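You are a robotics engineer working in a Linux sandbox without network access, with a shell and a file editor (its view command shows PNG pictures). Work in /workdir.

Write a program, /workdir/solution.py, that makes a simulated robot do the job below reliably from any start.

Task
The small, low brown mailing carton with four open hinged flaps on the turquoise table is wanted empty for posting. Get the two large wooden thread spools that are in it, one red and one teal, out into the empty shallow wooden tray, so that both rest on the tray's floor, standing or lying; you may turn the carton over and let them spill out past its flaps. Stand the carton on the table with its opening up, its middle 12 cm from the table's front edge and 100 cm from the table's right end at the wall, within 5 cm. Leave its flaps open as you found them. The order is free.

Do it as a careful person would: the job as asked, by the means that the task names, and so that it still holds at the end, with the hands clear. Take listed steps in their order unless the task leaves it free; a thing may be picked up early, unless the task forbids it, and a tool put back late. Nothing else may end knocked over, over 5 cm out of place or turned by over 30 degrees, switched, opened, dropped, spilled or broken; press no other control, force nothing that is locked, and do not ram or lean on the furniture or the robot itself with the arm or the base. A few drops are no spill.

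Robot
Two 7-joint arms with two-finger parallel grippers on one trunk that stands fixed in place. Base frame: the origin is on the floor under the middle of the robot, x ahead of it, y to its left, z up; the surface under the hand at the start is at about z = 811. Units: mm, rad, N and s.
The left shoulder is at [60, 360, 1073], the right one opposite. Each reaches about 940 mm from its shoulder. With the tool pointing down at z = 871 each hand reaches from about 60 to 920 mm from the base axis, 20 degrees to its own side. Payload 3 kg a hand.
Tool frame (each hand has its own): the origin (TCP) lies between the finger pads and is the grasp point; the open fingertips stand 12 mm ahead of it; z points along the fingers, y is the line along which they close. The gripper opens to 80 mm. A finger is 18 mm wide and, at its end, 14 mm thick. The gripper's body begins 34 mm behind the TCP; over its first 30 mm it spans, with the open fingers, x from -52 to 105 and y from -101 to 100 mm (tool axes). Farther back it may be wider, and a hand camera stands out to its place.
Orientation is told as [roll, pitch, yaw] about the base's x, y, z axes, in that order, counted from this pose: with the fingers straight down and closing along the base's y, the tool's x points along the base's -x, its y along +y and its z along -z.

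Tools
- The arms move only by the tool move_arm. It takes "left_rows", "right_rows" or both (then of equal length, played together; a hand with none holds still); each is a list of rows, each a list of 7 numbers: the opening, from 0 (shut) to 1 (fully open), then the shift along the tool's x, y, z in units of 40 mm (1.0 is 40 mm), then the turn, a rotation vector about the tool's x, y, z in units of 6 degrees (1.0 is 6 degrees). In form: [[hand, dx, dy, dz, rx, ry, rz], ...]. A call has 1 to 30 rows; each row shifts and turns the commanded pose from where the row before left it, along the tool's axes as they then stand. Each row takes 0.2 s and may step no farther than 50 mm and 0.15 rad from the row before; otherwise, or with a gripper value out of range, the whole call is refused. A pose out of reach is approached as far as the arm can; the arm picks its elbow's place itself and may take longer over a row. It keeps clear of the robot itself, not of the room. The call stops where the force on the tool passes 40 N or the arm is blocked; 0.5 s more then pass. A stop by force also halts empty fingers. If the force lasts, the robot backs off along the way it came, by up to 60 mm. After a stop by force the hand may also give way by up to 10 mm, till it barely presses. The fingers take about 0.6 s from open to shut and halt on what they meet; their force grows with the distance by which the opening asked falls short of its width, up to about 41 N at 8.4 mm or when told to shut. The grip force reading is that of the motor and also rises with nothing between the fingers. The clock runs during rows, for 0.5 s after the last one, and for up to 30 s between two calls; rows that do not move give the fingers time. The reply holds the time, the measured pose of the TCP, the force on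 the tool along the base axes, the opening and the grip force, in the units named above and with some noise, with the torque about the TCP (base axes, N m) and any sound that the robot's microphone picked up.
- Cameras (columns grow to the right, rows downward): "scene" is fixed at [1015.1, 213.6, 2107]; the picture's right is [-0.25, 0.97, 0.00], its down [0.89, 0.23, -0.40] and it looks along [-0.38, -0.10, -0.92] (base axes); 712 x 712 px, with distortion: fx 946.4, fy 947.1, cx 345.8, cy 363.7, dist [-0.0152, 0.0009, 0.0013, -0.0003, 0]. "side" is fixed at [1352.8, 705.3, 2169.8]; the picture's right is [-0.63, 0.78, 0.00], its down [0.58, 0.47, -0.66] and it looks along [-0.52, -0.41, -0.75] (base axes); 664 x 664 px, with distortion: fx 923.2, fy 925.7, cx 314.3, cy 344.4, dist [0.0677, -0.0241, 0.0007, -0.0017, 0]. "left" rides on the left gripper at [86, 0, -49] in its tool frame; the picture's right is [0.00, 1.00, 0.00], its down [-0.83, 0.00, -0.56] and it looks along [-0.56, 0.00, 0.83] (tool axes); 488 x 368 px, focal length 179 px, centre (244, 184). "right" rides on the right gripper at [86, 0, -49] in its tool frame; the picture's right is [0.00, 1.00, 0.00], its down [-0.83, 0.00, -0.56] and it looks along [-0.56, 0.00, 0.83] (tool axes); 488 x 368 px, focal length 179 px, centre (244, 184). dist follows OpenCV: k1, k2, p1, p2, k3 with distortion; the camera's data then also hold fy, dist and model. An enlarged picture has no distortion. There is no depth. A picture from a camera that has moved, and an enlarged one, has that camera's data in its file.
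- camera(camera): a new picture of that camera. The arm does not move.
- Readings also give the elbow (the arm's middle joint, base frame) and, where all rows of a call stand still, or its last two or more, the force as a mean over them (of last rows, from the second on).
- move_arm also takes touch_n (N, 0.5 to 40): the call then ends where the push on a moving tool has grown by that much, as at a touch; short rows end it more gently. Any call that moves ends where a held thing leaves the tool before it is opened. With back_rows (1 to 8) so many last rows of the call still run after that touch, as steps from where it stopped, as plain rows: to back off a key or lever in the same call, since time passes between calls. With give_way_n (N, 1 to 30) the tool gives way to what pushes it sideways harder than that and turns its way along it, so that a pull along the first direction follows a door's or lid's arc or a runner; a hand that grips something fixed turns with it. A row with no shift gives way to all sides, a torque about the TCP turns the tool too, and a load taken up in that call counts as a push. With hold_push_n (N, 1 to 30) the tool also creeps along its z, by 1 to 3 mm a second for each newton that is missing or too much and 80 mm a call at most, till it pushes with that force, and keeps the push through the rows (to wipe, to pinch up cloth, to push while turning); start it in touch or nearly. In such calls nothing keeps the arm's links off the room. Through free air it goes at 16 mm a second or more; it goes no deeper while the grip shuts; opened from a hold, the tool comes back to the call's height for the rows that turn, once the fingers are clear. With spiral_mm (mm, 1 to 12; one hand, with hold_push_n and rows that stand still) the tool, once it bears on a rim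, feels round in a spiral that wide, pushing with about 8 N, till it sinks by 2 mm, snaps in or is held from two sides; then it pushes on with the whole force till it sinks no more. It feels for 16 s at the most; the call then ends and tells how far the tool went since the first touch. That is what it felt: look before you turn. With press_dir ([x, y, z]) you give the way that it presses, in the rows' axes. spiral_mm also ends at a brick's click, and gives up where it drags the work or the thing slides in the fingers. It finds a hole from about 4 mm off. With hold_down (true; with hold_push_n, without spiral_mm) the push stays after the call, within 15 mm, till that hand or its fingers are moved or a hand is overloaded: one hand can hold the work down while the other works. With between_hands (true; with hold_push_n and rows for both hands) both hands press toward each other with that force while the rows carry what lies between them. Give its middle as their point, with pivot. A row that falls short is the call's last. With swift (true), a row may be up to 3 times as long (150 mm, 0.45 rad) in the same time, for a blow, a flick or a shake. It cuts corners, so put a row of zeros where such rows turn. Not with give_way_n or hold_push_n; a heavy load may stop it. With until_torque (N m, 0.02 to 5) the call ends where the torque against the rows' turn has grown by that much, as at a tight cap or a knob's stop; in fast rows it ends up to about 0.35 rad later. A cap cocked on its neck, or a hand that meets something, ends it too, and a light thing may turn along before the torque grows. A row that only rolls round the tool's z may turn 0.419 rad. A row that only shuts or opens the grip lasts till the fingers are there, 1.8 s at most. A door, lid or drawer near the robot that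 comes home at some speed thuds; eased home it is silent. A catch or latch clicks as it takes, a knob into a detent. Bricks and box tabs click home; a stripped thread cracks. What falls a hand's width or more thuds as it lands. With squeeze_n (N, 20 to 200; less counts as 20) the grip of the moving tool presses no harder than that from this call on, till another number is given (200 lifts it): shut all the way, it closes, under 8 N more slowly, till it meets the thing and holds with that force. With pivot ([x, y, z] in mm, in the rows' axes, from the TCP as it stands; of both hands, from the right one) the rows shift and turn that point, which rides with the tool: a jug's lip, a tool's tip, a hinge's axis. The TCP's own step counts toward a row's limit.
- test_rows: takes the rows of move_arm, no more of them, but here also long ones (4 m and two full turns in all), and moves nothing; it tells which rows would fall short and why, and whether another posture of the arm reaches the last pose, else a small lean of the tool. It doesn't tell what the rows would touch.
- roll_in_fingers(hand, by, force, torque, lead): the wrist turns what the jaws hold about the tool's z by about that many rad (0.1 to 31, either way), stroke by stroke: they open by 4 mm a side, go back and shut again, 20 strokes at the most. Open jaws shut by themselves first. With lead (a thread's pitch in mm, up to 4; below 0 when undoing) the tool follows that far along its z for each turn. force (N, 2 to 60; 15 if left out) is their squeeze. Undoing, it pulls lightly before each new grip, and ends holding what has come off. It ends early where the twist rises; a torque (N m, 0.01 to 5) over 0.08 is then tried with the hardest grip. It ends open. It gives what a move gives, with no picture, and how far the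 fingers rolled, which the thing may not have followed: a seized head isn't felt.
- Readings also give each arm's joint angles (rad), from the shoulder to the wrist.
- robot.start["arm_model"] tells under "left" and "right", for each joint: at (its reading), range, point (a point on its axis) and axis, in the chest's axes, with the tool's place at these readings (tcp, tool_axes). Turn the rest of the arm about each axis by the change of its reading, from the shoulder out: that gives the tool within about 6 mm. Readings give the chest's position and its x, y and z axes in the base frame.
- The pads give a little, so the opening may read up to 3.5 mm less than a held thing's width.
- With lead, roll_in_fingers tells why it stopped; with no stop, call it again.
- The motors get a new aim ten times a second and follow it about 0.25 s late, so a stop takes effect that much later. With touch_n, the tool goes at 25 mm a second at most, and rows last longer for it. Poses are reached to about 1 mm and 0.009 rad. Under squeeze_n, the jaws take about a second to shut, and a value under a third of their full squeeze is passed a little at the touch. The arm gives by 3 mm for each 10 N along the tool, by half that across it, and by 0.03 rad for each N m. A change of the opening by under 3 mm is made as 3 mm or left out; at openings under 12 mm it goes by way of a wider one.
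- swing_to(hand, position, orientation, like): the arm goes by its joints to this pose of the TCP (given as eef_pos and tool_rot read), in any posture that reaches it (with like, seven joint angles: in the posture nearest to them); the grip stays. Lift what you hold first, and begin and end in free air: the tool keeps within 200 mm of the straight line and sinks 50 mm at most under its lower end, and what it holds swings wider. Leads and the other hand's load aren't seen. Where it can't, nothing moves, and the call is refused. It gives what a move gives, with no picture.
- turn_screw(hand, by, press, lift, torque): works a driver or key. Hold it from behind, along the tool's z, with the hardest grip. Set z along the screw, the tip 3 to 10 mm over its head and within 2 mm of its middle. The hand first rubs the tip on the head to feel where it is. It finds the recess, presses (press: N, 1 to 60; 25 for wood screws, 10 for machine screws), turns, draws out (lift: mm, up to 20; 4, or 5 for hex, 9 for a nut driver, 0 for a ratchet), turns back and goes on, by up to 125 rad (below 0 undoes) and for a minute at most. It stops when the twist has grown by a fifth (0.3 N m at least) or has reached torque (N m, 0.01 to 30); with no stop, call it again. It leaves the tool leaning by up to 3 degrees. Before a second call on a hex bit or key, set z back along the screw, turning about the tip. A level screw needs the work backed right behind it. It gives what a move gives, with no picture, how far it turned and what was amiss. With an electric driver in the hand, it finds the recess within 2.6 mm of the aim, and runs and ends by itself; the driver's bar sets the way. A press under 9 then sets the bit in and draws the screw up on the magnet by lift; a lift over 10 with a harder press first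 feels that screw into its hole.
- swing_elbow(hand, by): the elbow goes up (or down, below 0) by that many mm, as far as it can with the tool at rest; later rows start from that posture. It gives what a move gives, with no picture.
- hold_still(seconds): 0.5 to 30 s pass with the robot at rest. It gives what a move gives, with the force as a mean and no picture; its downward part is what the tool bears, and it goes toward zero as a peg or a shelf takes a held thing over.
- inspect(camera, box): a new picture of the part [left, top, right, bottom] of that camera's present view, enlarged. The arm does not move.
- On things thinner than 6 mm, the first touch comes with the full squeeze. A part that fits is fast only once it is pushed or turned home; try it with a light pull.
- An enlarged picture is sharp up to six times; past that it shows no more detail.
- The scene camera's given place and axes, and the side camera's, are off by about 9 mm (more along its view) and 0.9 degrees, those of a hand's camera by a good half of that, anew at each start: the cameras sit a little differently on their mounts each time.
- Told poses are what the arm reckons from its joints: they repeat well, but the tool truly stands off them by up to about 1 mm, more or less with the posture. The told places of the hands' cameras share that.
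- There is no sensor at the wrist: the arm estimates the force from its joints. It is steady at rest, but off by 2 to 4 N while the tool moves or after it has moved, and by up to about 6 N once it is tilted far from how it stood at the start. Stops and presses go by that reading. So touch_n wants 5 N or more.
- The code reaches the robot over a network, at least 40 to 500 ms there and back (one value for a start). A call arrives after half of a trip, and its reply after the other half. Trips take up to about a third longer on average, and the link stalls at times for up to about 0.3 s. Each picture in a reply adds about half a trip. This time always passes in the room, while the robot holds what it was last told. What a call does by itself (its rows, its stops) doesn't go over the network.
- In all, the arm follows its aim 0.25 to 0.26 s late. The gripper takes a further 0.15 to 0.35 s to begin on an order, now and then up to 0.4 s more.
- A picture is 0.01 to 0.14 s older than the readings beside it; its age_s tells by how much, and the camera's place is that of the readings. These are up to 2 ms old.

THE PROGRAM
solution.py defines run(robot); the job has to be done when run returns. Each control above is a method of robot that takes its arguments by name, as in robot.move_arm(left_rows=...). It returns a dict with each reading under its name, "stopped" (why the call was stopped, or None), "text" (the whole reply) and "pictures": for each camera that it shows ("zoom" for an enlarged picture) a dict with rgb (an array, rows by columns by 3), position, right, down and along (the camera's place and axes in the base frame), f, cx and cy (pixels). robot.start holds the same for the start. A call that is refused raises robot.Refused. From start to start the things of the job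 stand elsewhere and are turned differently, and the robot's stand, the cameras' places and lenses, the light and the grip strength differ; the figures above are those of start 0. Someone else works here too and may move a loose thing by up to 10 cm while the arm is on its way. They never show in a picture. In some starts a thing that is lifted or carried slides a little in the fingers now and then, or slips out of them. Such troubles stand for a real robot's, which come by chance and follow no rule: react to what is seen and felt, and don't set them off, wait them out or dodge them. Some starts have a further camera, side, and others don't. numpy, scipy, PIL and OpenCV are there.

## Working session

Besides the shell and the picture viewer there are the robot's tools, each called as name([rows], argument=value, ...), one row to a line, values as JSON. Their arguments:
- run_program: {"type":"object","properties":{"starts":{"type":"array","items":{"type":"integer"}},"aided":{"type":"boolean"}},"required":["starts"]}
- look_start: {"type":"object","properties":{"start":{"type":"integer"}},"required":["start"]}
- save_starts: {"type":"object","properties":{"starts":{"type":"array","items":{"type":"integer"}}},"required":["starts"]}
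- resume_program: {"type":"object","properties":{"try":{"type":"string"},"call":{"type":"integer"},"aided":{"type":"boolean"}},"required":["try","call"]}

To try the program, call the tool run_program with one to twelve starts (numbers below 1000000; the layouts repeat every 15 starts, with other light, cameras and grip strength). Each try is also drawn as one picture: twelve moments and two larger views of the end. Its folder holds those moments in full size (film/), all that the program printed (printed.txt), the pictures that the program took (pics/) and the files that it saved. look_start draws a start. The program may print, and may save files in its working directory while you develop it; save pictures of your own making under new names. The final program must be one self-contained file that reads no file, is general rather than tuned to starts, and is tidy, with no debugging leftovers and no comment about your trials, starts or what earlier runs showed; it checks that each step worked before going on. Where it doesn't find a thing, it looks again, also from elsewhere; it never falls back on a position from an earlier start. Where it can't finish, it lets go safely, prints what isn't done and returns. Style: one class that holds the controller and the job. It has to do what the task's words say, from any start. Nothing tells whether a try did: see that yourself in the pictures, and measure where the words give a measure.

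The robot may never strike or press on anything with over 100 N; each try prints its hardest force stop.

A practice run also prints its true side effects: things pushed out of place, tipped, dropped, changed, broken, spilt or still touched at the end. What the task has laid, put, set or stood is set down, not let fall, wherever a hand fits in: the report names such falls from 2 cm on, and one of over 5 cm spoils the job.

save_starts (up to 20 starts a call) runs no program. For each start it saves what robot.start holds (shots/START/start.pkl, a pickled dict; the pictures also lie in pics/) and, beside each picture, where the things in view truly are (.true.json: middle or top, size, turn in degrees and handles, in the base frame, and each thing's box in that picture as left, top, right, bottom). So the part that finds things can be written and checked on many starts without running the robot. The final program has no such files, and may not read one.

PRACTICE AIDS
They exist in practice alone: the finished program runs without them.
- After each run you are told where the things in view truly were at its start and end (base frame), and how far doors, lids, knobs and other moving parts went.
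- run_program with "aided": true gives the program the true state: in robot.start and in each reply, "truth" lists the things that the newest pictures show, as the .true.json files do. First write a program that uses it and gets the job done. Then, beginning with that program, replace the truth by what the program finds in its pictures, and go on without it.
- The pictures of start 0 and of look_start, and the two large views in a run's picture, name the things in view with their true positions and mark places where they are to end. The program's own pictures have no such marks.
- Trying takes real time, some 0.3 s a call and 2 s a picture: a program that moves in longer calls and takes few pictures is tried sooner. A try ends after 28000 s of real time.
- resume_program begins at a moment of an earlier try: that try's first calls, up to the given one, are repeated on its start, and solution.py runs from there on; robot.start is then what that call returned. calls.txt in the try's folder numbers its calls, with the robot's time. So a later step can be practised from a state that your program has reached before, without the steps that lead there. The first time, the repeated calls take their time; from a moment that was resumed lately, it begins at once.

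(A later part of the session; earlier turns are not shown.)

```bash
cd /workdir && python3 dev/rep.py 019; grep -v truth runs/019_start13/log.txt | cut -c1-190
```

```text
019_start13 grasp(7.2) set(10.0) grasp(7.3) set(13.4) flap(20.0) | sup 0.91 0.64 sperr 1.9 164 110 110 110/165 111 111 110 | END [] miss 1.5 t 177.3 pics 27
019_start4 grasp(6.8) set(27.5) grasp(7.0) set(13.5) flap(20.0) | sup 0.89 0.7 sperr 0.8 165 110 111 110/164 110 111 111 | END [] miss 1.8 t 190.5 pics 27
    go l [ 329.9  559.5 1219.9] [-0.  0. -0.] err [-0.1 -0.5 -0.1] w 80.0 F [1.4, 1.0, -1.3] t 2.2 dq 2 q3 7 ey 12   
    go r [ 520.3 -400.6 1201.3] [ 0. -0. 15.] err [ 0.3 -0.6  0.3] w 80.0 F [-0.2, 0.4, 0.7] t 3.6 dq 0 q3 -4 ey -6   
    go r [ 519.7   30.6 1201.1] [-0.  0. 15.] err [-0.3  0.6  0.1] w 80.0 F [0.5, -0.1, 0.8] t 5.7 dq 0 q3 1 ey 103   
    go r [ 636.    78.8 1080.9] [-35.   0.  -0.] err [-0.1  0.2 -0.1] w 80.0 F [3.0, 1.2, 2.9] t 11.6 dq 0 q3 -0 ey 148   
    go r [ 658.6   31.7 1080.8] [85. -0.  0.] err [ 0.6  0.2 -0.2] w 80.0 F [1.5, -0.6, 1.3] t 15.4 dq 1 q3 3 ey 125   
    go r [ 688.    74.6 1081.3] [-155.    0.    2.] err [0.2 0.5 0.3] w 80.0 F [2.5, 1.0, -0.2] t 19.0 dq 2 q3 3 ey 155   
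    go r [ 686.8 -285.  1081.2] [150.  -0.   0.] err [-0.1 -0.6  0.2] w 80.0 F [0.5, 0.6, -0.9] t 21.1 dq 0 q3 -1 ey 19   
    go r [ 631.  -269.3 1081. ] [ 0.  0. -0.] err [0.1 0.1 0. ] w 80.0 F [-0.1, -0.6, 1.1] t 25.5 dq 0 q3 -2 ey 18   
  support 0.91 tray 2 shot 6
  support 0.91 carton 3 shot 6
LOOK 2 5 tray [ 665.8 -269.8    0.1] carton [660.4  59.7 180.2 164.4 110.1 110.2 109.8] err [ 0.4 -0.3]
  spool T [27.8 -0.5 32. ] [0.0, 0.0, 1.0] c 6.4 s 1.17 err [0.6 0.1 0. ] tilt 0
  spool R [-28.   -0.6  32. ] [0.0, 0.0, 1.0] c 7.2 s 1.13 err [0.4 0.4 0. ] tilt 0
  plan grasp 2.5 [7.2 7.2 7.2 7.2] -> 0 [631.9  60.4 852.2] [-23.4   1.2  17.3] 76 cost 1.7 
  plan grasp 2.5 [7.  6.9 6.9 6.9] -> 0 [688.5  60.8 861. ] [146.6   8.7  23.9] 79 cost 6.2 
ACT grasp [631.9  60.4 852.2] [-23.4   1.2  17.3] gap 7.2
    go r [ 649.6   54.2 1058.5] [-24.   1.  17.] err [ 0.1  0.  -0.8] w 80.0 F [-0.5, -0.9, 1.2] t 36.5 dq 1 q3 2 ey 143   
    go r [635.4  59.1 898. ] [-23.   1.  17.] err [-0.5  0.1  1. ] w 76.0 F [0.3, 0.7, 1.4] t 38.7 dq 2 q3 2 ey 151   
  last look shift [ 0.2 -0.2  0. ] c 4.3 s 0.77 outline 31.6 shot 7
    go r [632.1  59.7 851.7] [-23.   1.  17.] err [ 0.2 -0.7 -0.5] w 76.0 F [1.0, 0.2, 1.7] t 41.2 dq 2 q3 3 ey 156   
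    go r [632.1  59.4 851.1] [-23.   1.  17.] err [ 0.  -0.3 -0.6] w 36.7 F [1.5, 1.2, 1.7] t 43.1 dq 2 q3 3 ey 156   
    go r [ 644.5   52.6 1088.8] [-23.   1.  17.] err [-1.7  0.7 -0.5] w 36.7 F [1.6, 0.9, 1.4] t 45.9 dq 2 q3 3 ey 142   
  plan set 5 [10.   9.5  9.2  9.2] -> 0 [ 662.2 -268.8  853.2] [-21.8   1.2  17.3] 80 cost 30.8 
ACT set [ 662.2 -268.8  853.2] [-21.8   1.2  17.3] gap 10.0
    go r [ 720.6 -289.1 1089.8] [-22.   1.  17.] err [-0.3 -1.5  0.5] w 36.7 F [0.3, -1.3, 0.2] t 49.5 dq 0 q3 -0 ey 18   
    go r [ 690.3 -276.3  948. ] [-22.   1.  17.] err [-0.2  1.6 -0.7] w 36.7 F [0.4, -0.4, -0.2] t 51.7 dq 0 q3 0 ey 23   
  support 0.64 tray 1 shot 8
    go r [ 662.3 -268.9  883.5] [-22.   1.  17.] err [ 0.1 -0.1  0.3] w 36.7 F [0.9, 0.6, 2.7] t 55.1 dq 0 q3 0 ey 27   
    go r [ 662.3 -269.2  852.1] [-22.   1.  17.] err [ 0.1 -0.4 12.9] w 36.7 F [1.7, -0.2, 1.8] t 57.3 dq 0 q3 1 ey 28 stopped in row 1 (right hand): the force on the tool changed by as much
    go r [ 662.3 -269.2  852.1] [-22.   1.  17.] err [0. 0. 0.] w 80.0 F [1.3, -0.2, 1.5] t 59.0 dq 0 q3 1 ey 28   
    go r [ 721.1 -288.  1058.3] [-22.   1.  17.] err [ 0.1  0.  -0.9] w 80.0 F [0.9, 0.3, 0.7] t 61.7 dq 0 q3 -0 ey 18   
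    go r [ 635.3 -270.  1081.1] [0. 0. 0.] err [-0.5 -0.2  0.1] w 80.0 F [0.7, -0.5, 0.9] t 63.6 dq 0 q3 2 ey 16   
    go r [ 691.6 -285.4 1080.9] [150.  -0.  -0.] err [-0.2 -0.6 -0.1] w 80.0 F [0.8, 0.3, 0.6] t 68.0 dq 1 q3 2 ey 17   
    go r [ 687.1   72.6 1081.3] [-155.    0.    0.] err [-0.5  0.2  0.3] w 80.0 F [1.4, -1.0, 0.6] t 70.3 dq 2 q3 3 ey 158   
    go r [ 657.8   29.9 1080.8] [85.  0. -0.] err [ 0.   0.1 -0.2] w 80.0 F [1.3, 0.3, -0.2] t 73.9 dq 1 q3 -2 ey 129   
    go r [ 635.7   77.4 1081.1] [-35.  -0.   0.] err [-0.1  0.5  0.1] w 80.0 F [1.2, 0.6, 0.6] t 77.6 dq 1 q3 -1 ey 148   
  support 0.93 tray 2 shot 13
  support 0.91 carton 3 shot 13
LOOK 9 5 tray [ 666.1 -269.4    0.1] carton [660.1  59.6 180.2 164.3 110.  110.6 109.8] err [ 0.1 -0.4]
  spool R [-28.7  -0.7  32. ] [0.0, 0.0, 1.0] c 7.2 s 1.14 err [0.8 0.4 0. ] tilt 0
  spool T tray [0.0, 0.0, 1.0] c 5.0 s 0.99 err [1.5 0.2 0. ] tilt 0
  plan grasp 2.5 [7.3 7.3 7.2 7. ] -> 0 [687.4  56.6 852.8] [150.4   2.7  29.2] 75 cost 3.6 
ACT grasp [687.4  56.6 852.8] [150.4   2.7  29.2] gap 7.3
    go r [ 634.    81.2 1060.9] [151.   3.  29.] err [ 0.3 -0.3 -0.5] w 80.0 F [0.8, 0.1, 0.2] t 89.8 dq 1 q3 2 ey 144   
    go r [674.9  62.5 896.4] [150.   3.  29.] err [-0.6  0.4  0.5] w 74.9 F [1.1, 0.8, 0.6] t 92.2 dq 1 q3 -1 ey 169   
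  last look shift [-0.5 -0.2  0. ] c -0.6 s 1.04 outline 22.4 shot 14
    go r [687.   56.6 853. ] [150.   3.  29.] err [-0.4 -0.   0.2] w 74.9 F [1.8, 0.5, -0.2] t 94.7 dq 1 q3 -1 ey 176   
    go r [687.   56.6 853. ] [150.   3.  29.] err [0. 0. 0.] w 37.4 F [2.5, 0.2, -0.3] t 96.3 dq 1 q3 -1 ey 176   
    go r [ 634.    80.7 1091.3] [150.   3.  29.] err [ 0.3 -0.8 -0.3] w 37.4 F [0.7, 0.9, -1.7] t 99.3 dq 1 q3 3 ey 140   
  plan set 5 [13.4 13.4 13.4 13.4] -> 0 [ 649.8 -352.9  854.5] [116.1   1.2  28.7] 80 cost 2.6 
ACT set [ 649.8 -352.9  854.5] [116.1   1.2  28.7] gap 13.4
    go r [ 598.2 -256.6 1089.8] [116.   1.  28.] err [-0.1  0.8 -0.2] w 37.4 F [0.9, 0.1, -0.7] t 103.9 dq 0 q3 -8 ey 19   
    go r [ 627.7 -312.8  941.9] [116.   1.  29.] err [ 0.7 -2.2 -0.3] w 37.4 F [0.6, 1.0, -2.0] t 107.0 dq 3 q3 -12 ey 36   
  support 0.69 tray 1 shot 15
    go r [ 649.5 -352.9  884.5] [116.   1.  29.] err [-0.3  0.  -0. ] w 37.4 F [0.3, 0.4, -0.7] t 110.7 dq 6 q3 -14 ey 37   
    go r [ 650.4 -352.   853.7] [116.   1.  29.] err [ 0.6  0.9 13.2] w 37.4 F [1.1, -0.6, 0.9] t 112.9 dq 8 q3 -14 ey 43 stopped in row 1 (right hand): the force on the tool changed by as m
    go r [ 650.  -352.8  853.7] [116.   1.  29.] err [-0.4 -0.8  0. ] w 80.0 F [-0.1, 0.4, 0.4] t 114.8 dq 8 q3 -14 ey 43   
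    go r [ 599.2 -255.4 1059.9] [116.   1.  29.] err [ 0.3  1.1 -0.3] w 80.0 F [0.5, 0.5, -0.3] t 117.7 dq 0 q3 -6 ey 24   
    go r [ 692.1 -284.5 1081. ] [150.   0.  -0.] err [ 0.  -0.1  0. ] w 80.0 F [-0.1, 1.0, 0.3] t 120.0 dq 0 q3 -1 ey 20   
    go r [ 636.3 -269.9 1080.9] [ 0.  0. -0.] err [ 0.2 -0.5 -0.1] w 80.0 F [1.0, 0.4, 1.0] t 124.4 dq 0 q3 -3 ey 19   
    go r [ 635.5   76.6 1080.5] [-35.   0.  -0.] err [-0.1 -0.2 -0.5] w 80.0 F [1.0, -1.6, 0.7] t 126.8 dq 0 q3 1 ey 146   
    go r [ 657.3   29.4 1080.4] [85. -0.  0.] err [-0.2 -0.3 -0.6] w 80.0 F [0.2, 0.7, -0.8] t 130.5 dq 1 q3 2 ey 125   
    go r [ 687.4   72.1 1080.5] [-155.    0.   -0.] err [ 0.1 -0.2 -0.5] w 80.0 F [2.1, 0.0, 0.1] t 134.1 dq 2 q3 3 ey 160   
  support 0.92 tray 2 shot 20
  support 0.91 carton 3 shot 20
LOOK 16 5 tray [ 666.1 -269.5    0.2] carton [659.7  60.  180.2 164.5 110.  110.8 110.2] err [-0.3 -0. ]
  spool R tray [0.0, 0.0, 1.0] c 24.9 s 0.99 err [ 1.3 -0.   0. ] tilt 0
  spool T tray [0.0, 0.0, 1.0] c 5.2 s 1.00 err [ 1.2 -0.2  0. ] tilt 0
  plan flap 5 [20.  20.  20.   5.9] -> 0 [660.3 -84.3 970.7] [  0.2 -20.    0. ] 44 cost 0.0 
ACT flap [660.3 -84.3 970.7] [  0.2 -20.    0. ] gap 20.0
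    go r [ 660.6 -109.9 1073.9] [  0. -20.  -0.] err [0.2 0.1 0.1] w 80.0 F [0.5, 0.4, 1.8] t 145.6 dq 0 q3 0 ey 49   
    go r [ 660.5 -108.9 1036.3] [  0. -20.   0.] err [ 0.1 -0.6 -0.2] w 44.1 F [3.0, 0.4, 2.0] t 147.0 dq 0 q3 1 ey 53   
  support 0.76 carton 1 shot 21
    go r [660.1 -83.6 970.6] [  0. -20.   0.] err [-0.2  0.7 -0.1] w 44.1 F [2.9, -0.4, 2.1] t 150.4 dq 1 q3 2 ey 68   
    go r [660.1 -83.8 970.6] [  0. -20.   0.] err [ 0.  -0.2  0. ] w 3.1 F [3.3, -0.6, 1.9] t 152.3 dq 1 q3 2 ey 68   
    go r [658.   59.5 971.4] [  0. -20.   0.] err [-0.7 -0.7  0.7] w 3.1 F [1.2, 0.1, -0.2] t 155.8 dq 3 q3 4 ey 120   
    go r [657.6  59.4 972.6] [  0. -21.  -0.] err [-0.4 -0.1  1.2] w 43.3 F [1.2, 0.2, 0.4] t 157.1 dq 3 q3 5 ey 119   
    go r [ 658.5   34.  1073.6] [  0. -21.  -0.] err [ 0.8  0.9 -0.6] w 43.3 F [1.6, -1.7, 0.2] t 159.8 dq 2 q3 4 ey 97   
    go r [ 658.5   34.1 1073.6] [  0. -21.   0.] err [0.  0.1 0. ] w 80.0 F [1.8, -1.7, 0.0] t 160.9 dq 2 q3 4 ey 97   
    go r [ 634.3  222.  1080.5] [-35. -14.  -2.] err [ 0.7  0.3 -0.5] w 80.0 F [2.0, 0.0, 1.5] t 163.3 dq 1 q3 -2 ey 209   
    go r [ 655.2  174.4 1081.1] [85.  7. -7.] err [-0.3 -0.2  0.1] w 80.0 F [1.3, 0.8, 0.6] t 167.0 dq 2 q3 3 ey 190   
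    go r [ 676.6  209.8 1080.8] [-154.    6.   19.] err [ 0.1  0.8 -0.2] w 80.0 F [1.8, 0.6, -0.4] t 170.6 dq 3 q3 3 ey 197   
    go r [ 691.5 -285.2 1081.1] [150.   0.  -0.] err [-0.5 -0.7  0.1] w 80.0 F [1.3, 0.7, 0.5] t 172.9 dq 1 q3 -2 ey 21   
    go r [ 635.9 -268.8 1080.9] [-0. -0. -0.] err [-0.2  0.7 -0.1] w 80.0 F [1.3, 0.9, 0.9] t 177.3 dq 1 q3 -6 ey 20   
  support 0.91 tray 2 shot 26
  support 0.95 carton 3 shot 26
LOOK 22 5 tray [ 666.2 -269.7   -0. ] carton [657.8 203.1 180.3 164.9 110.9 110.7 110.2] err [-0.2 -0.9]
  spool T tray [0.0, 0.0, 1.0] c 21.8 s 0.84 err [ 1.8 -0.2  0. ] tilt 0
  spool R tray [0.0, 0.0, 1.0] c 16.7 s 0.68 err [ 1.9 -0.2  0. ] tilt 0
END [] miss 1.5 t 177.3 pics 27
```

View /workdir/runs/019_start13/film.png

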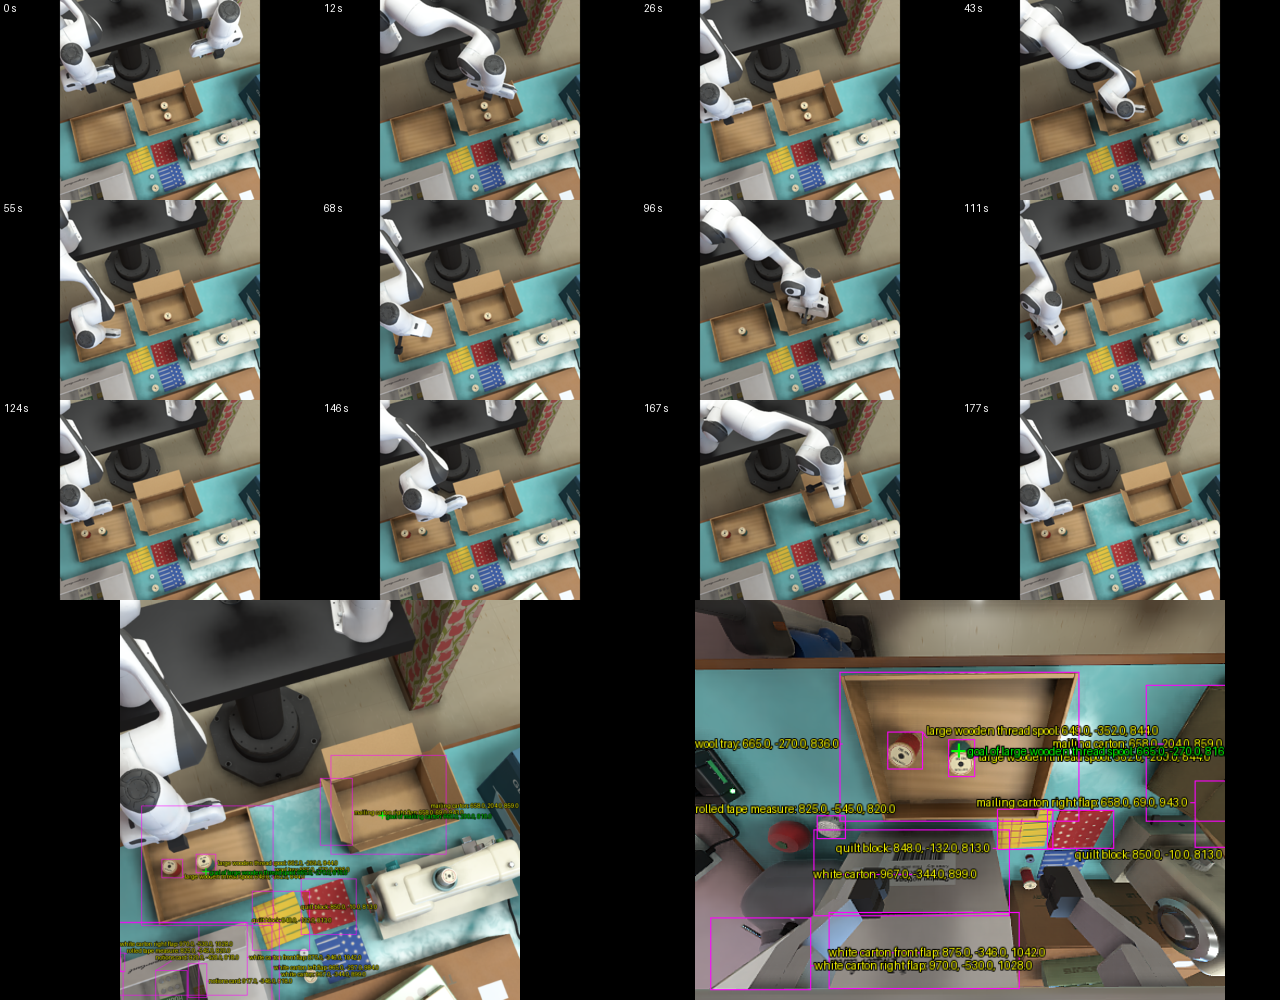

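run_program(starts=[31,20,22,17,34,25], aided=true)

```text
start 31: the program ran to its end; ended at 181 s after 80 calls; force stops 0; side effects: none; picture: runs/020_start31/film.png
truly, at the start (base frame, mm): large wooden thread spool middle [605.0, 31.0, 843.0], turned -2.0 degrees; wool tray top [615.0, -270.0, 816.0], turned -90.0 degrees; large wooden thread spool middle [603.0, -25.0, 843.0], turned -2.0 degrees; mailing carton middle [604.0, 3.0, 859.0], turned -2.0 degrees; turquoise table top top [840.0, -100.0, 811.0], turned -90.0 degrees; white carton front flap middle [825.0, -346.0, 1042.0], turned to 62.0 degrees (shut 0.0, open 170.0); mailing carton back flap middle [607.0, 102.0, 948.0], turned to 110.0 degrees (shut 0.0, open 170.0); mailing carton front flap middle [600.0, -123.0, 919.0], turned to 165.2 degrees (shut 0.0, open 170.0); small plastic thread spool middle [840.0, 225.0, 1072.0], turned -11.0 degrees; cream sewing machine pattern dial middle [779.0, 142.0, 991.0], turned to 0.0 degrees (shut 0.0, open 90.0); cream sewing machine start button middle [795.0, 382.0, 1011.0], slid to -0.0 (shut 0.0, open 4.0); white carton left flap middle [915.0, -257.0, 984.0], turned to -0.0 degrees (shut 0.0, open 170.0); mailing carton left flap middle [470.0, 7.0, 943.0], turned to 110.0 degrees (shut 0.0, open 170.0); wool tray middle [615.0, -270.0, 836.0], turned -90.0 degrees; cream sewing machine foot lifter middle [798.0, 415.0, 986.0], turned to 0.0 degrees (shut 0.0, open 55.0); cream sewing machine stitch length dial middle [779.0, 142.0, 916.0], turned to 90.0 degrees (shut 0.0, open 180.0)
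truly, at the end (base frame, mm): large wooden thread spool middle [562.0, -333.0, 844.0], turned 99.0 degrees; wool tray top [615.0, -270.0, 816.0], turned -90.0 degrees; large wooden thread spool middle [615.0, -270.0, 844.0], turned -1.0 degrees; mailing carton middle [597.0, 207.0, 859.0], turned -2.0 degrees; turquoise table top top [840.0, -100.0, 811.0], turned -90.0 degrees; white carton front flap middle [825.0, -346.0, 1042.0], turned to 62.0 degrees (shut 0.0, open 170.0); wool tray middle [615.0, -270.0, 836.0], turned -90.0 degrees; white carton left flap middle [915.0, -257.0, 984.0], turned to -0.0 degrees (shut 0.0, open 170.0); quilt block middle [798.0, -132.0, 813.0], turned -86.0 degrees; white carton middle [917.0, -344.0, 899.0], turned -89.0 degrees; notions card middle [867.0, -346.0, 818.0], turned -90.0 degrees; white carton right flap middle [920.0, -530.0, 1028.0], turned to 132.0 degrees (shut 0.0, open 170.0); notions card middle [870.0, -428.0, 818.0], turned -90.0 degrees; mailing carton front flap middle [592.0, 81.0, 919.0], turned to 165.3 degrees (shut 0.0, open 170.0); white carton back flap middle [1042.0, -342.0, 1048.0], turned to 95.0 degrees (shut 0.0, open 170.0); wound bobbin middle [890.0, -100.0, 817.0], turned -90.0 degrees
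truly, parts that move: white carton front flap turns from 0 (shut) to 170 (open) degrees: 62 at the start, 62 to 62 on the way, 62 at the end; mailing carton back flap turns from 0 (shut) to 170 (open) degrees: 110 at the start, 110 to 110 on the way, 110 at the end; mailing carton front flap turns from 0 (shut) to 170 (open) degrees: 165.2 at the start, 165.2 to 165.3 on the way, 165.3 at the end; cream sewing machine pattern dial turns from 0 (shut) to 90 (open) degrees: 0 at the start, 0 to 0 on the way, 0 at the end; cream sewing machine start button slides from 0 (shut) to 4 (open) mm: -0 at the start, -0 to -0 on the way, -0 at the end; white carton left flap turns from 0 (shut) to 170 (open) degrees: -0 at the start, -0 to -0 on the way, -0 at the end; mailing carton left flap turns from 0 (shut) to 170 (open) degrees: 110 at the start, 109.5 to 110 on the way, 109.5 at the end; cream sewing machine foot lifter turns from 0 (shut) to 55 (open) degrees: 0 at the start, 0 to 0 on the way, 0 at the end
Done.

start 20: the program ran to its end; ended at 229 s after 98 calls; force stops 0; side effects: none; picture: runs/020_start20/film.png
truly, at the start (base frame, mm): large wooden thread spool middle [642.0, 109.0, 843.0], turned 179.0 degrees; wool tray top [665.0, -220.0, 816.0], turned -90.0 degrees; large wooden thread spool middle [644.0, 165.0, 843.0], turned 179.0 degrees; mailing carton middle [643.0, 137.0, 859.0], turned 179.0 degrees; turquoise table top top [890.0, -50.0, 811.0], turned -90.0 degrees; mailing carton back flap middle [641.0, 37.0, 948.0], turned to 110.0 degrees (shut 0.0, open 170.0); mailing carton right flap middle [509.0, 140.0, 943.0], turned to 110.0 degrees (shut 0.0, open 170.0); mailing carton front flap middle [646.0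, 263.0, 919.0], turned to 165.2 degrees (shut 0.0, open 170.0); white carton front flap middle [875.0, -296.0, 1042.0], turned to 62.0 degrees (shut 0.0, open 170.0); wool tray middle [665.0, -220.0, 836.0], turned -90.0 degrees; mailing carton left flap middle [777.0, 134.0, 943.0], turned to 110.0 degrees (shut 0.0, open 170.0); white carton left flap middle [965.0, -207.0, 984.0], turned to -0.0 degrees (shut 0.0, open 170.0); cream sewing machine pattern dial middle [829.0, 192.0, 991.0], turned to 0.0 degrees (shut 0.0, open 90.0); quilt block middle [848.0, -82.0, 813.0], turned -86.0 degrees; cream sewing machine handwheel middle [890.0, 130.0, 991.0], turned to 0.0 degrees (shut 0.0, open 360.0); small plastic thread spool middle [890.0, 275.0, 1072.0], turned -11.0 degrees
truly, at the end (base frame, mm): large wooden thread spool middle [669.0, -136.0, 844.0], turned 167.0 degrees; wool tray top [665.0, -220.0, 816.0], turned -90.0 degrees; large wooden thread spool middle [661.0, -220.0, 844.0], turned 176.0 degrees; mailing carton middle [644.0, 255.0, 859.0], turned 179.0 degrees; turquoise table top top [890.0, -50.0, 811.0], turned -90.0 degrees; white carton front flap middle [875.0, -296.0, 1042.0], turned to 62.0 degrees (shut 0.0, open 170.0); wool tray middle [665.0, -220.0, 836.0], turned -90.0 degrees; white carton left flap middle [965.0, -207.0, 984.0], turned to -0.0 degrees (shut 0.0, open 170.0); quilt block middle [848.0, -82.0, 813.0], turned -86.0 degrees; white carton middle [967.0, -294.0, 899.0], turned -89.0 degrees; notions card middle [917.0, -296.0, 818.0], turned -90.0 degrees; white carton right flap middle [970.0, -480.0, 1028.0], turned to 132.0 degrees (shut 0.0, open 170.0); notions card middle [920.0, -378.0, 818.0], turned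 -90.0 degrees; rolled tape measure middle [825.0, -495.0, 820.0], turned -90.0 degrees; white carton back flap middle [1092.0, -292.0, 1048.0], turned to 95.0 degrees (shut 0.0, open 170.0); wound bobbin middle [940.0, -50.0, 817.0], turned -90.0 degrees
truly, parts that move: mailing carton back flap turns from 0 (shut) to 170 (open) degrees: 110 at the start, 110 to 110 on the way, 110 at the end; mailing carton right flap turns from 0 (shut) to 170 (open) degrees: 110 at the start, 109.4 to 110.3 on the way, 109.4 at the end; mailing carton front flap turns from 0 (shut) to 170 (open) degrees: 165.2 at the start, 165.2 to 165.3 on the way, 165.3 at the end; white carton front flap turns from 0 (shut) to 170 (open) degrees: 62 at the start, 62 to 62 on the way, 62 at the end; mailing carton left flap turns from 0 (shut) to 170 (open) degrees: 110 at the start, 110 to 110 on the way, 110 at the end; white carton left flap turns from 0 (shut) to 170 (open) degrees: -0 at the start, -0 to -0 on the way, -0 at the end; cream sewing machine pattern dial turns from 0 (shut) to 90 (open) degrees: 0 at the start, 0 to 0 on the way, 0 at the end; cream sewing machine handwheel turns from 0 (shut) to 360 (open) degrees: 0 at the start, 0 to 0 on the way, 0 at the end
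Done.

start 22: the program ran to its end; ended at 195 s after 80 calls; force stops 0; side effects: none; picture: runs/020_start22/film.png
truly, at the start (base frame, mm): large wooden thread spool middle [688.0, 110.0, 843.0], turned -90.0 degrees; wool tray top [665.0, -220.0, 816.0], turned -90.0 degrees; large wooden thread spool middle [632.0, 110.0, 843.0], turned -90.0 degrees; mailing carton middle [660.0, 110.0, 859.0], turned -90.0 degrees; turquoise table top top [890.0, -50.0, 811.0], turned -90.0 degrees; mailing carton right flap middle [660.0, -25.0, 943.0], turned to 110.0 degrees (shut 0.0, open 170.0); mailing carton left flap middle [660.0, 244.0, 943.0], turned to 110.0 degrees (shut 0.0, open 170.0); small plastic thread spool middle [890.0, 275.0, 1072.0], turned -11.0 degrees; cream sewing machine start button middle [845.0, 432.0, 1011.0], slid to -0.0 (shut 0.0, open 4.0); mailing carton front flap middle [534.0, 110.0, 919.0], turned to 165.2 degrees (shut 0.0, open 170.0); cream sewing machine pattern dial middle [829.0, 192.0, 991.0], turned to 0.0 degrees (shut 0.0, open 90.0); wool tray middle [665.0, -220.0, 836.0], turned -90.0 degrees; cream sewing machine foot lifter middle [848.0, 465.0, 986.0], turned to 0.0 degrees (shut 0.0, open 55.0); mailing carton back flap middle [760.0, 110.0, 948.0], turned to 110.0 degrees (shut 0.0, open 170.0); cream sewing machine stitch length dial middle [829.0, 192.0, 916.0], turned to 90.0 degrees (shut 0.0, open 180.0); white carton front flap middle [875.0, -296.0, 1042.0], turned to 62.0 degrees (shut 0.0, open 170.0)
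truly, at the end (base frame, mm): large wooden thread spool middle [652.0, -300.0, 844.0], turned -124.0 degrees; wool tray top [665.0, -220.0, 816.0], turned -90.0 degrees; large wooden thread spool middle [666.0, -218.0, 844.0], turned -93.0 degrees; mailing carton middle [657.0, 256.0, 859.0], turned -90.0 degrees; turquoise table top top [890.0, -50.0, 811.0], turned -90.0 degrees; white carton front flap middle [875.0, -296.0, 1042.0], turned to 62.0 degrees (shut 0.0, open 170.0); wool tray middle [665.0, -220.0, 836.0], turned -90.0 degrees; white carton left flap middle [965.0, -207.0, 984.0], turned to -0.0 degrees (shut 0.0, open 170.0); mailing carton right flap middle [657.0, 120.0, 943.0], turned to 111.2 degrees (shut 0.0, open 170.0); quilt block middle [848.0, -82.0, 813.0], turned -86.0 degrees; notions card middle [917.0, -296.0, 818.0], turned -90.0 degrees; white carton middle [967.0, -294.0, 899.0], turned -89.0 degrees; notions card middle [920.0, -378.0, 818.0], turned -90.0 degrees; rolled tape measure middle [825.0, -495.0, 820.0], turned -90.0 degrees; white carton right flap middle [970.0, -480.0, 1028.0], turned to 132.0 degrees (shut 0.0, open 170.0); quilt block middle [850.0, 40.0, 813.0], turned -90.0 degrees
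truly, parts that move: mailing carton right flap turns from 0 (shut) to 170 (open) degrees: 110 at the start, 110 to 111.2 on the way, 111.2 at the end; mailing carton left flap turns from 0 (shut) to 170 (open) degrees: 110 at the start, 110 to 110 on the way, 110 at the end; cream sewing machine start button slides from 0 (shut) to 4 (open) mm: -0 at the start, -0 to -0 on the way, -0 at the end; mailing carton front flap turns from 0 (shut) to 170 (open) degrees: 165.2 at the start, 165.2 to 165.3 on the way, 165.3 at the end; cream sewing machine pattern dial turns from 0 (shut) to 90 (open) degrees: 0 at the start, 0 to 0 on the way, 0 at the end; cream sewing machine foot lifter turns from 0 (shut) to 55 (open) degrees: 0 at the start, 0 to 0 on the way, 0 at the end; mailing carton back flap turns from 0 (shut) to 170 (open) degrees: 110 at the start, 110 to 110 on the way, 110 at the end; cream sewing machine stitch length dial turns from 0 (shut) to 180 (open) degrees: 90 at the start, 90 to 90 on the way, 90 at the end
Done.

start 17: the program ran to its end; ended at 180 s after 80 calls; force stops 0; side effects: none; picture: runs/020_start17/film.png
truly, at the start (base frame, mm): large wooden thread spool middle [668.0, 136.0, 843.0], turned -90.0 degrees; wool tray top [665.0, -220.0, 816.0], turned -90.0 degrees; large wooden thread spool middle [612.0, 136.0, 843.0], turned -90.0 degrees; mailing carton middle [640.0, 136.0, 859.0], turned -90.0 degrees; turquoise table top top [890.0, -50.0, 811.0], turned -90.0 degrees; mailing carton left flap middle [640.0, 270.0, 943.0], turned to 110.0 degrees (shut 0.0, open 170.0); mailing carton right flap middle [640.0, 1.0, 943.0], turned to 110.0 degrees (shut 0.0, open 170.0); mailing carton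 front flap middle [514.0, 136.0, 919.0], turned to 165.2 degrees (shut 0.0, open 170.0); wool tray middle [665.0, -220.0, 836.0], turned -90.0 degrees; white carton front flap middle [875.0, -296.0, 1042.0], turned to 62.0 degrees (shut 0.0, open 170.0); mailing carton back flap middle [740.0, 136.0, 948.0], turned to 110.0 degrees (shut 0.0, open 170.0); cream sewing machine pattern dial middle [829.0, 192.0, 991.0], turned to 0.0 degrees (shut 0.0, open 90.0); small plastic thread spool middle [890.0, 275.0, 1072.0], turned -11.0 degrees; cream sewing machine start button middle [845.0, 432.0, 1011.0], slid to -0.0 (shut 0.0, open 4.0); cream sewing machine stitch length dial middle [829.0, 192.0, 916.0], turned to 90.0 degrees (shut 0.0, open 180.0); white carton left flap middle [965.0, -207.0, 984.0], turned to -0.0 degrees (shut 0.0, open 170.0)
truly, at the end (base frame, mm): large wooden thread spool middle [645.0, -303.0, 844.0], turned -127.0 degrees; wool tray top [665.0, -220.0, 816.0], turned -90.0 degrees; large wooden thread spool middle [665.0, -220.0, 844.0], turned -91.0 degrees; mailing carton middle [658.0, 254.0, 859.0], turned -90.0 degrees; turquoise table top top [890.0, -50.0, 811.0], turned -90.0 degrees; white carton front flap middle [875.0, -296.0, 1042.0], turned to 62.0 degrees (shut 0.0, open 170.0); wool tray middle [665.0, -220.0, 836.0], turned -90.0 degrees; white carton left flap middle [965.0, -207.0, 984.0], turned to -0.0 degrees (shut 0.0, open 170.0); mailing carton right flap middle [658.0, 119.0, 943.0], turned to 110.6 degrees (shut 0.0, open 170.0); quilt block middle [848.0, -82.0, 813.0], turned -86.0 degrees; white carton middle [967.0, -294.0, 899.0], turned -89.0 degrees; notions card middle [920.0, -378.0, 818.0],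 turned -90.0 degrees; rolled tape measure middle [825.0, -495.0, 820.0], turned -90.0 degrees; white carton right flap middle [970.0, -480.0, 1028.0], turned to 132.0 degrees (shut 0.0, open 170.0); quilt block middle [850.0, 40.0, 813.0], turned -90.0 degrees; wound bobbin middle [940.0, -50.0, 817.0], turned -90.0 degrees
truly, parts that move: mailing carton left flap turns from 0 (shut) to 170 (open) degrees: 110 at the start, 110 to 110 on the way, 110 at the end; mailing carton right flap turns from 0 (shut) to 170 (open) degrees: 110 at the start, 110 to 111.2 on the way, 110.6 at the end; mailing carton front flap turns from 0 (shut) to 170 (open) degrees: 165.2 at the start, 165.2 to 165.3 on the way, 165.3 at the end; white carton front flap turns from 0 (shut) to 170 (open) degrees: 62 at the start, 62 to 62 on the way, 62 at the end; mailing carton back flap turns from 0 (shut) to 170 (open) degrees: 110 at the start, 110 to 110 on the way, 110 at the end; cream sewing machine pattern dial turns from 0 (shut) to 90 (open) degrees: 0 at the start, 0 to 0 on the way, 0 at the end; cream sewing machine start button slides from 0 (shut) to 4 (open) mm: -0 at the start, -0 to -0 on the way, -0 at the end; cream sewing machine stitch length dial turns from 0 (shut) to 180 (open) degrees: 90 at the start, 90 to 90 on the way, 90 at the end
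Done.

start 34: the program ran to its end; ended at 185 s after 81 calls; force stops 0; side effects: none; picture: runs/020_start34/film.png
truly, at the start (base frame, mm): large wooden thread spool middle [688.0, 160.0, 843.0], turned -90.0 degrees; wool tray top [665.0, -170.0, 816.0], turned -90.0 degrees; large wooden thread spool middle [632.0, 160.0, 843.0], turned -90.0 degrees; mailing carton middle [660.0, 160.0, 859.0], turned -90.0 degrees; turquoise table top top [890.0, 0.0, 811.0], turned -90.0 degrees; mailing carton left flap middle [660.0, 294.0, 943.0], turned to 110.0 degrees (shut 0.0, open 170.0); white carton front flap middle [875.0, -246.0, 1042.0], turned to 62.0 degrees (shut 0.0, open 170.0); mailing carton right flap middle [660.0, 25.0, 943.0], turned to 110.0 degrees (shut 0.0, open 170.0); wool tray middle [665.0, -170.0, 836.0], turned -90.0 degrees; mailing carton front flap middle [534.0, 160.0, 919.0], turned to 165.2 degrees (shut 0.0, open 170.0); white carton left flap middle [965.0, -157.0, 984.0], turned to -0.0 degrees (shut 0.0, open 170.0); cream sewing machine start button middle [845.0, 482.0, 1011.0], slid to -0.0 (shut 0.0, open 4.0); cream sewing machine pattern dial middle [829.0, 242.0, 991.0], turned to 0.0 degrees (shut 0.0, open 90.0); mailing carton back flap middle [760.0, 160.0, 948.0], turned to 110.0 degrees (shut 0.0, open 170.0); cream sewing machine foot lifter middle [848.0, 515.0, 986.0], turned to 0.0 degrees (shut 0.0, open 55.0); quilt block middle [848.0, -32.0, 813.0], turned -86.0 degrees
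truly, at the end (base frame, mm): large wooden thread spool middle [668.0, -167.0, 844.0], turned -100.0 degrees; wool tray top [665.0, -170.0, 816.0], turned -90.0 degrees; large wooden thread spool middle [616.0, -98.0, 844.0], turned -123.0 degrees; mailing carton middle [657.0, 305.0, 859.0], turned -90.0 degrees; turquoise table top top [890.0, 0.0, 811.0], turned -90.0 degrees; white carton front flap middle [875.0, -246.0, 1042.0], turned to 62.0 degrees (shut 0.0, open 170.0); wool tray middle [665.0, -170.0, 836.0], turned -90.0 degrees; white carton left flap middle [965.0, -157.0, 984.0], turned to -0.0 degrees (shut 0.0, open 170.0); mailing carton right flap middle [658.0, 171.0, 943.0], turned to 110.6 degrees (shut 0.0, open 170.0); quilt block middle [848.0, -32.0, 813.0], turned -86.0 degrees; notions card middle [917.0, -246.0, 818.0], turned -90.0 degrees; white carton middle [967.0, -244.0, 899.0], turned -89.0 degrees; notions card middle [920.0, -328.0, 818.0], turned -90.0 degrees; rolled tape measure middle [825.0, -445.0, 820.0], turned -90.0 degrees; white carton right flap middle [970.0, -430.0, 1028.0], turned to 132.0 degrees (shut 0.0, open 170.0); quilt block middle [850.0, 90.0, 813.0], turned -90.0 degrees
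truly, parts that move: mailing carton left flap turns from 0 (shut) to 170 (open) degrees: 110 at the start, 110 to 110 on the way, 110 at the end; white carton front flap turns from 0 (shut) to 170 (open) degrees: 62 at the start, 62 to 62 on the way, 62 at the end; mailing carton right flap turns from 0 (shut) to 170 (open) degrees: 110 at the start, 109.8 to 110.7 on the way, 110.6 at the end; mailing carton front flap turns from 0 (shut) to 170 (open) degrees: 165.2 at the start, 165.2 to 165.3 on the way, 165.3 at the end; white carton left flap turns from 0 (shut) to 170 (open) degrees: -0 at the start, -0 to -0 on the way, -0 at the end; cream sewing machine start button slides from 0 (shut) to 4 (open) mm: -0 at the start, -0 to -0 on the way, -0 at the end; cream sewing machine pattern dial turns from 0 (shut) to 90 (open) degrees: 0 at the start, 0 to 0 on the way, 0 at the end; mailing carton back flap turns from 0 (shut) to 170 (open) degrees: 110 at the start, 110 to 110 on the way, 110 at the end
Done.

start 25: the program ran to its end; ended at 399 s after 174 calls; force stops 0; side effects: none; picture: runs/020_start25/film.png
truly, at the start (base frame, mm): large wooden thread spool middle [688.0, 110.0, 843.0], turned -90.0 degrees; wool tray top [665.0, -220.0, 816.0], turned -90.0 degrees; large wooden thread spool middle [632.0, 110.0, 843.0], turned -90.0 degrees; mailing carton middle [660.0, 110.0, 859.0], turned -90.0 degrees; turquoise table top top [890.0, -50.0, 811.0], turned -90.0 degrees; mailing carton left flap middle [660.0, 244.0, 943.0], turned to 110.0 degrees (shut 0.0, open 170.0); mailing carton right flap middle [660.0, -25.0, 943.0], turned to 110.0 degrees (shut 0.0, open 170.0); mailing carton front flap middle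 [534.0, 110.0, 919.0], turned to 165.2 degrees (shut 0.0, open 170.0); cream sewing machine pattern dial middle [829.0, 192.0, 991.0], turned to 0.0 degrees (shut 0.0, open 90.0); white carton front flap middle [875.0, -296.0, 1042.0], turned to 62.0 degrees (shut 0.0, open 170.0); mailing carton back flap middle [760.0, 110.0, 948.0], turned to 110.0 degrees (shut 0.0, open 170.0); small plastic thread spool middle [890.0, 275.0, 1072.0], turned -11.0 degrees; cream sewing machine start button middle [845.0, 432.0, 1011.0], slid to -0.0 (shut 0.0, open 4.0); wool tray middle [665.0, -220.0, 836.0], turned -90.0 degrees; cream sewing machine stitch length dial middle [829.0, 192.0, 916.0], turned to 90.0 degrees (shut 0.0, open 180.0); cream sewing machine foot lifter middle [848.0, 465.0, 986.0], turned to 0.0 degrees (shut 0.0, open 55.0)
truly, at the end (base frame, mm): large wooden thread spool middle [654.0, -302.0, 834.0], turned 121.0 degrees; wool tray top [665.0, -221.0, 816.0], turned -90.0 degrees; large wooden thread spool middle [666.0, -220.0, 844.0], turned -91.0 degrees; mailing carton middle [660.0, 257.0, 859.0], turned -91.0 degrees; turquoise table top top [890.0, -50.0, 811.0], turned -90.0 degrees; white carton front flap middle [875.0, -296.0, 1042.0], turned to 62.0 degrees (shut 0.0, open 170.0); wool tray middle [665.0, -221.0, 836.0], turned -90.0 degrees; white carton left flap middle [965.0, -207.0, 984.0], turned to -0.0 degrees (shut 0.0, open 170.0); quilt block middle [848.0, -82.0, 813.0], turned -86.0 degrees; mailing carton right flap middle [658.0, 122.0, 943.0], turned to 111.0 degrees (shut 0.0, open 170.0); notions card middle [917.0, -296.0, 818.0], turned -90.0 degrees; white carton middle [967.0, -294.0, 899.0], turned -89.0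 degrees; rolled tape measure middle [825.0, -495.0, 820.0], turned -90.0 degrees; white carton right flap middle [970.0, -480.0, 1028.0], turned to 132.0 degrees (shut 0.0, open 170.0); quilt block middle [850.0, 40.0, 813.0], turned -90.0 degrees; wound bobbin middle [940.0, -50.0, 817.0], turned -90.0 degrees
truly, parts that move: mailing carton left flap turns from 0 (shut) to 170 (open) degrees: 110 at the start, 110 to 119.3 on the way, 111.2 at the end; mailing carton right flap turns from 0 (shut) to 170 (open) degrees: 110 at the start, 109.7 to 111 on the way, 111 at the end; mailing carton front flap turns from 0 (shut) to 170 (open) degrees: 165.2 at the start, 165.2 to 165.6 on the way, 165.6 at the end; cream sewing machine pattern dial turns from 0 (shut) to 90 (open) degrees: 0 at the start, 0 to 0 on the way, 0 at the end; white carton front flap turns from 0 (shut) to 170 (open) degrees: 62 at the start, 62 to 62 on the way, 62 at the end; mailing carton back flap turns from 0 (shut) to 170 (open) degrees: 110 at the start, 110 to 110.1 on the way, 110.1 at the end; cream sewing machine start button slides from 0 (shut) to 4 (open) mm: -0 at the start, -0 to -0 on the way, -0 at the end; cream sewing machine stitch length dial turns from 0 (shut) to 180 (open) degrees: 90 at the start, 90 to 90 on the way, 90 at the end
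Done.
```

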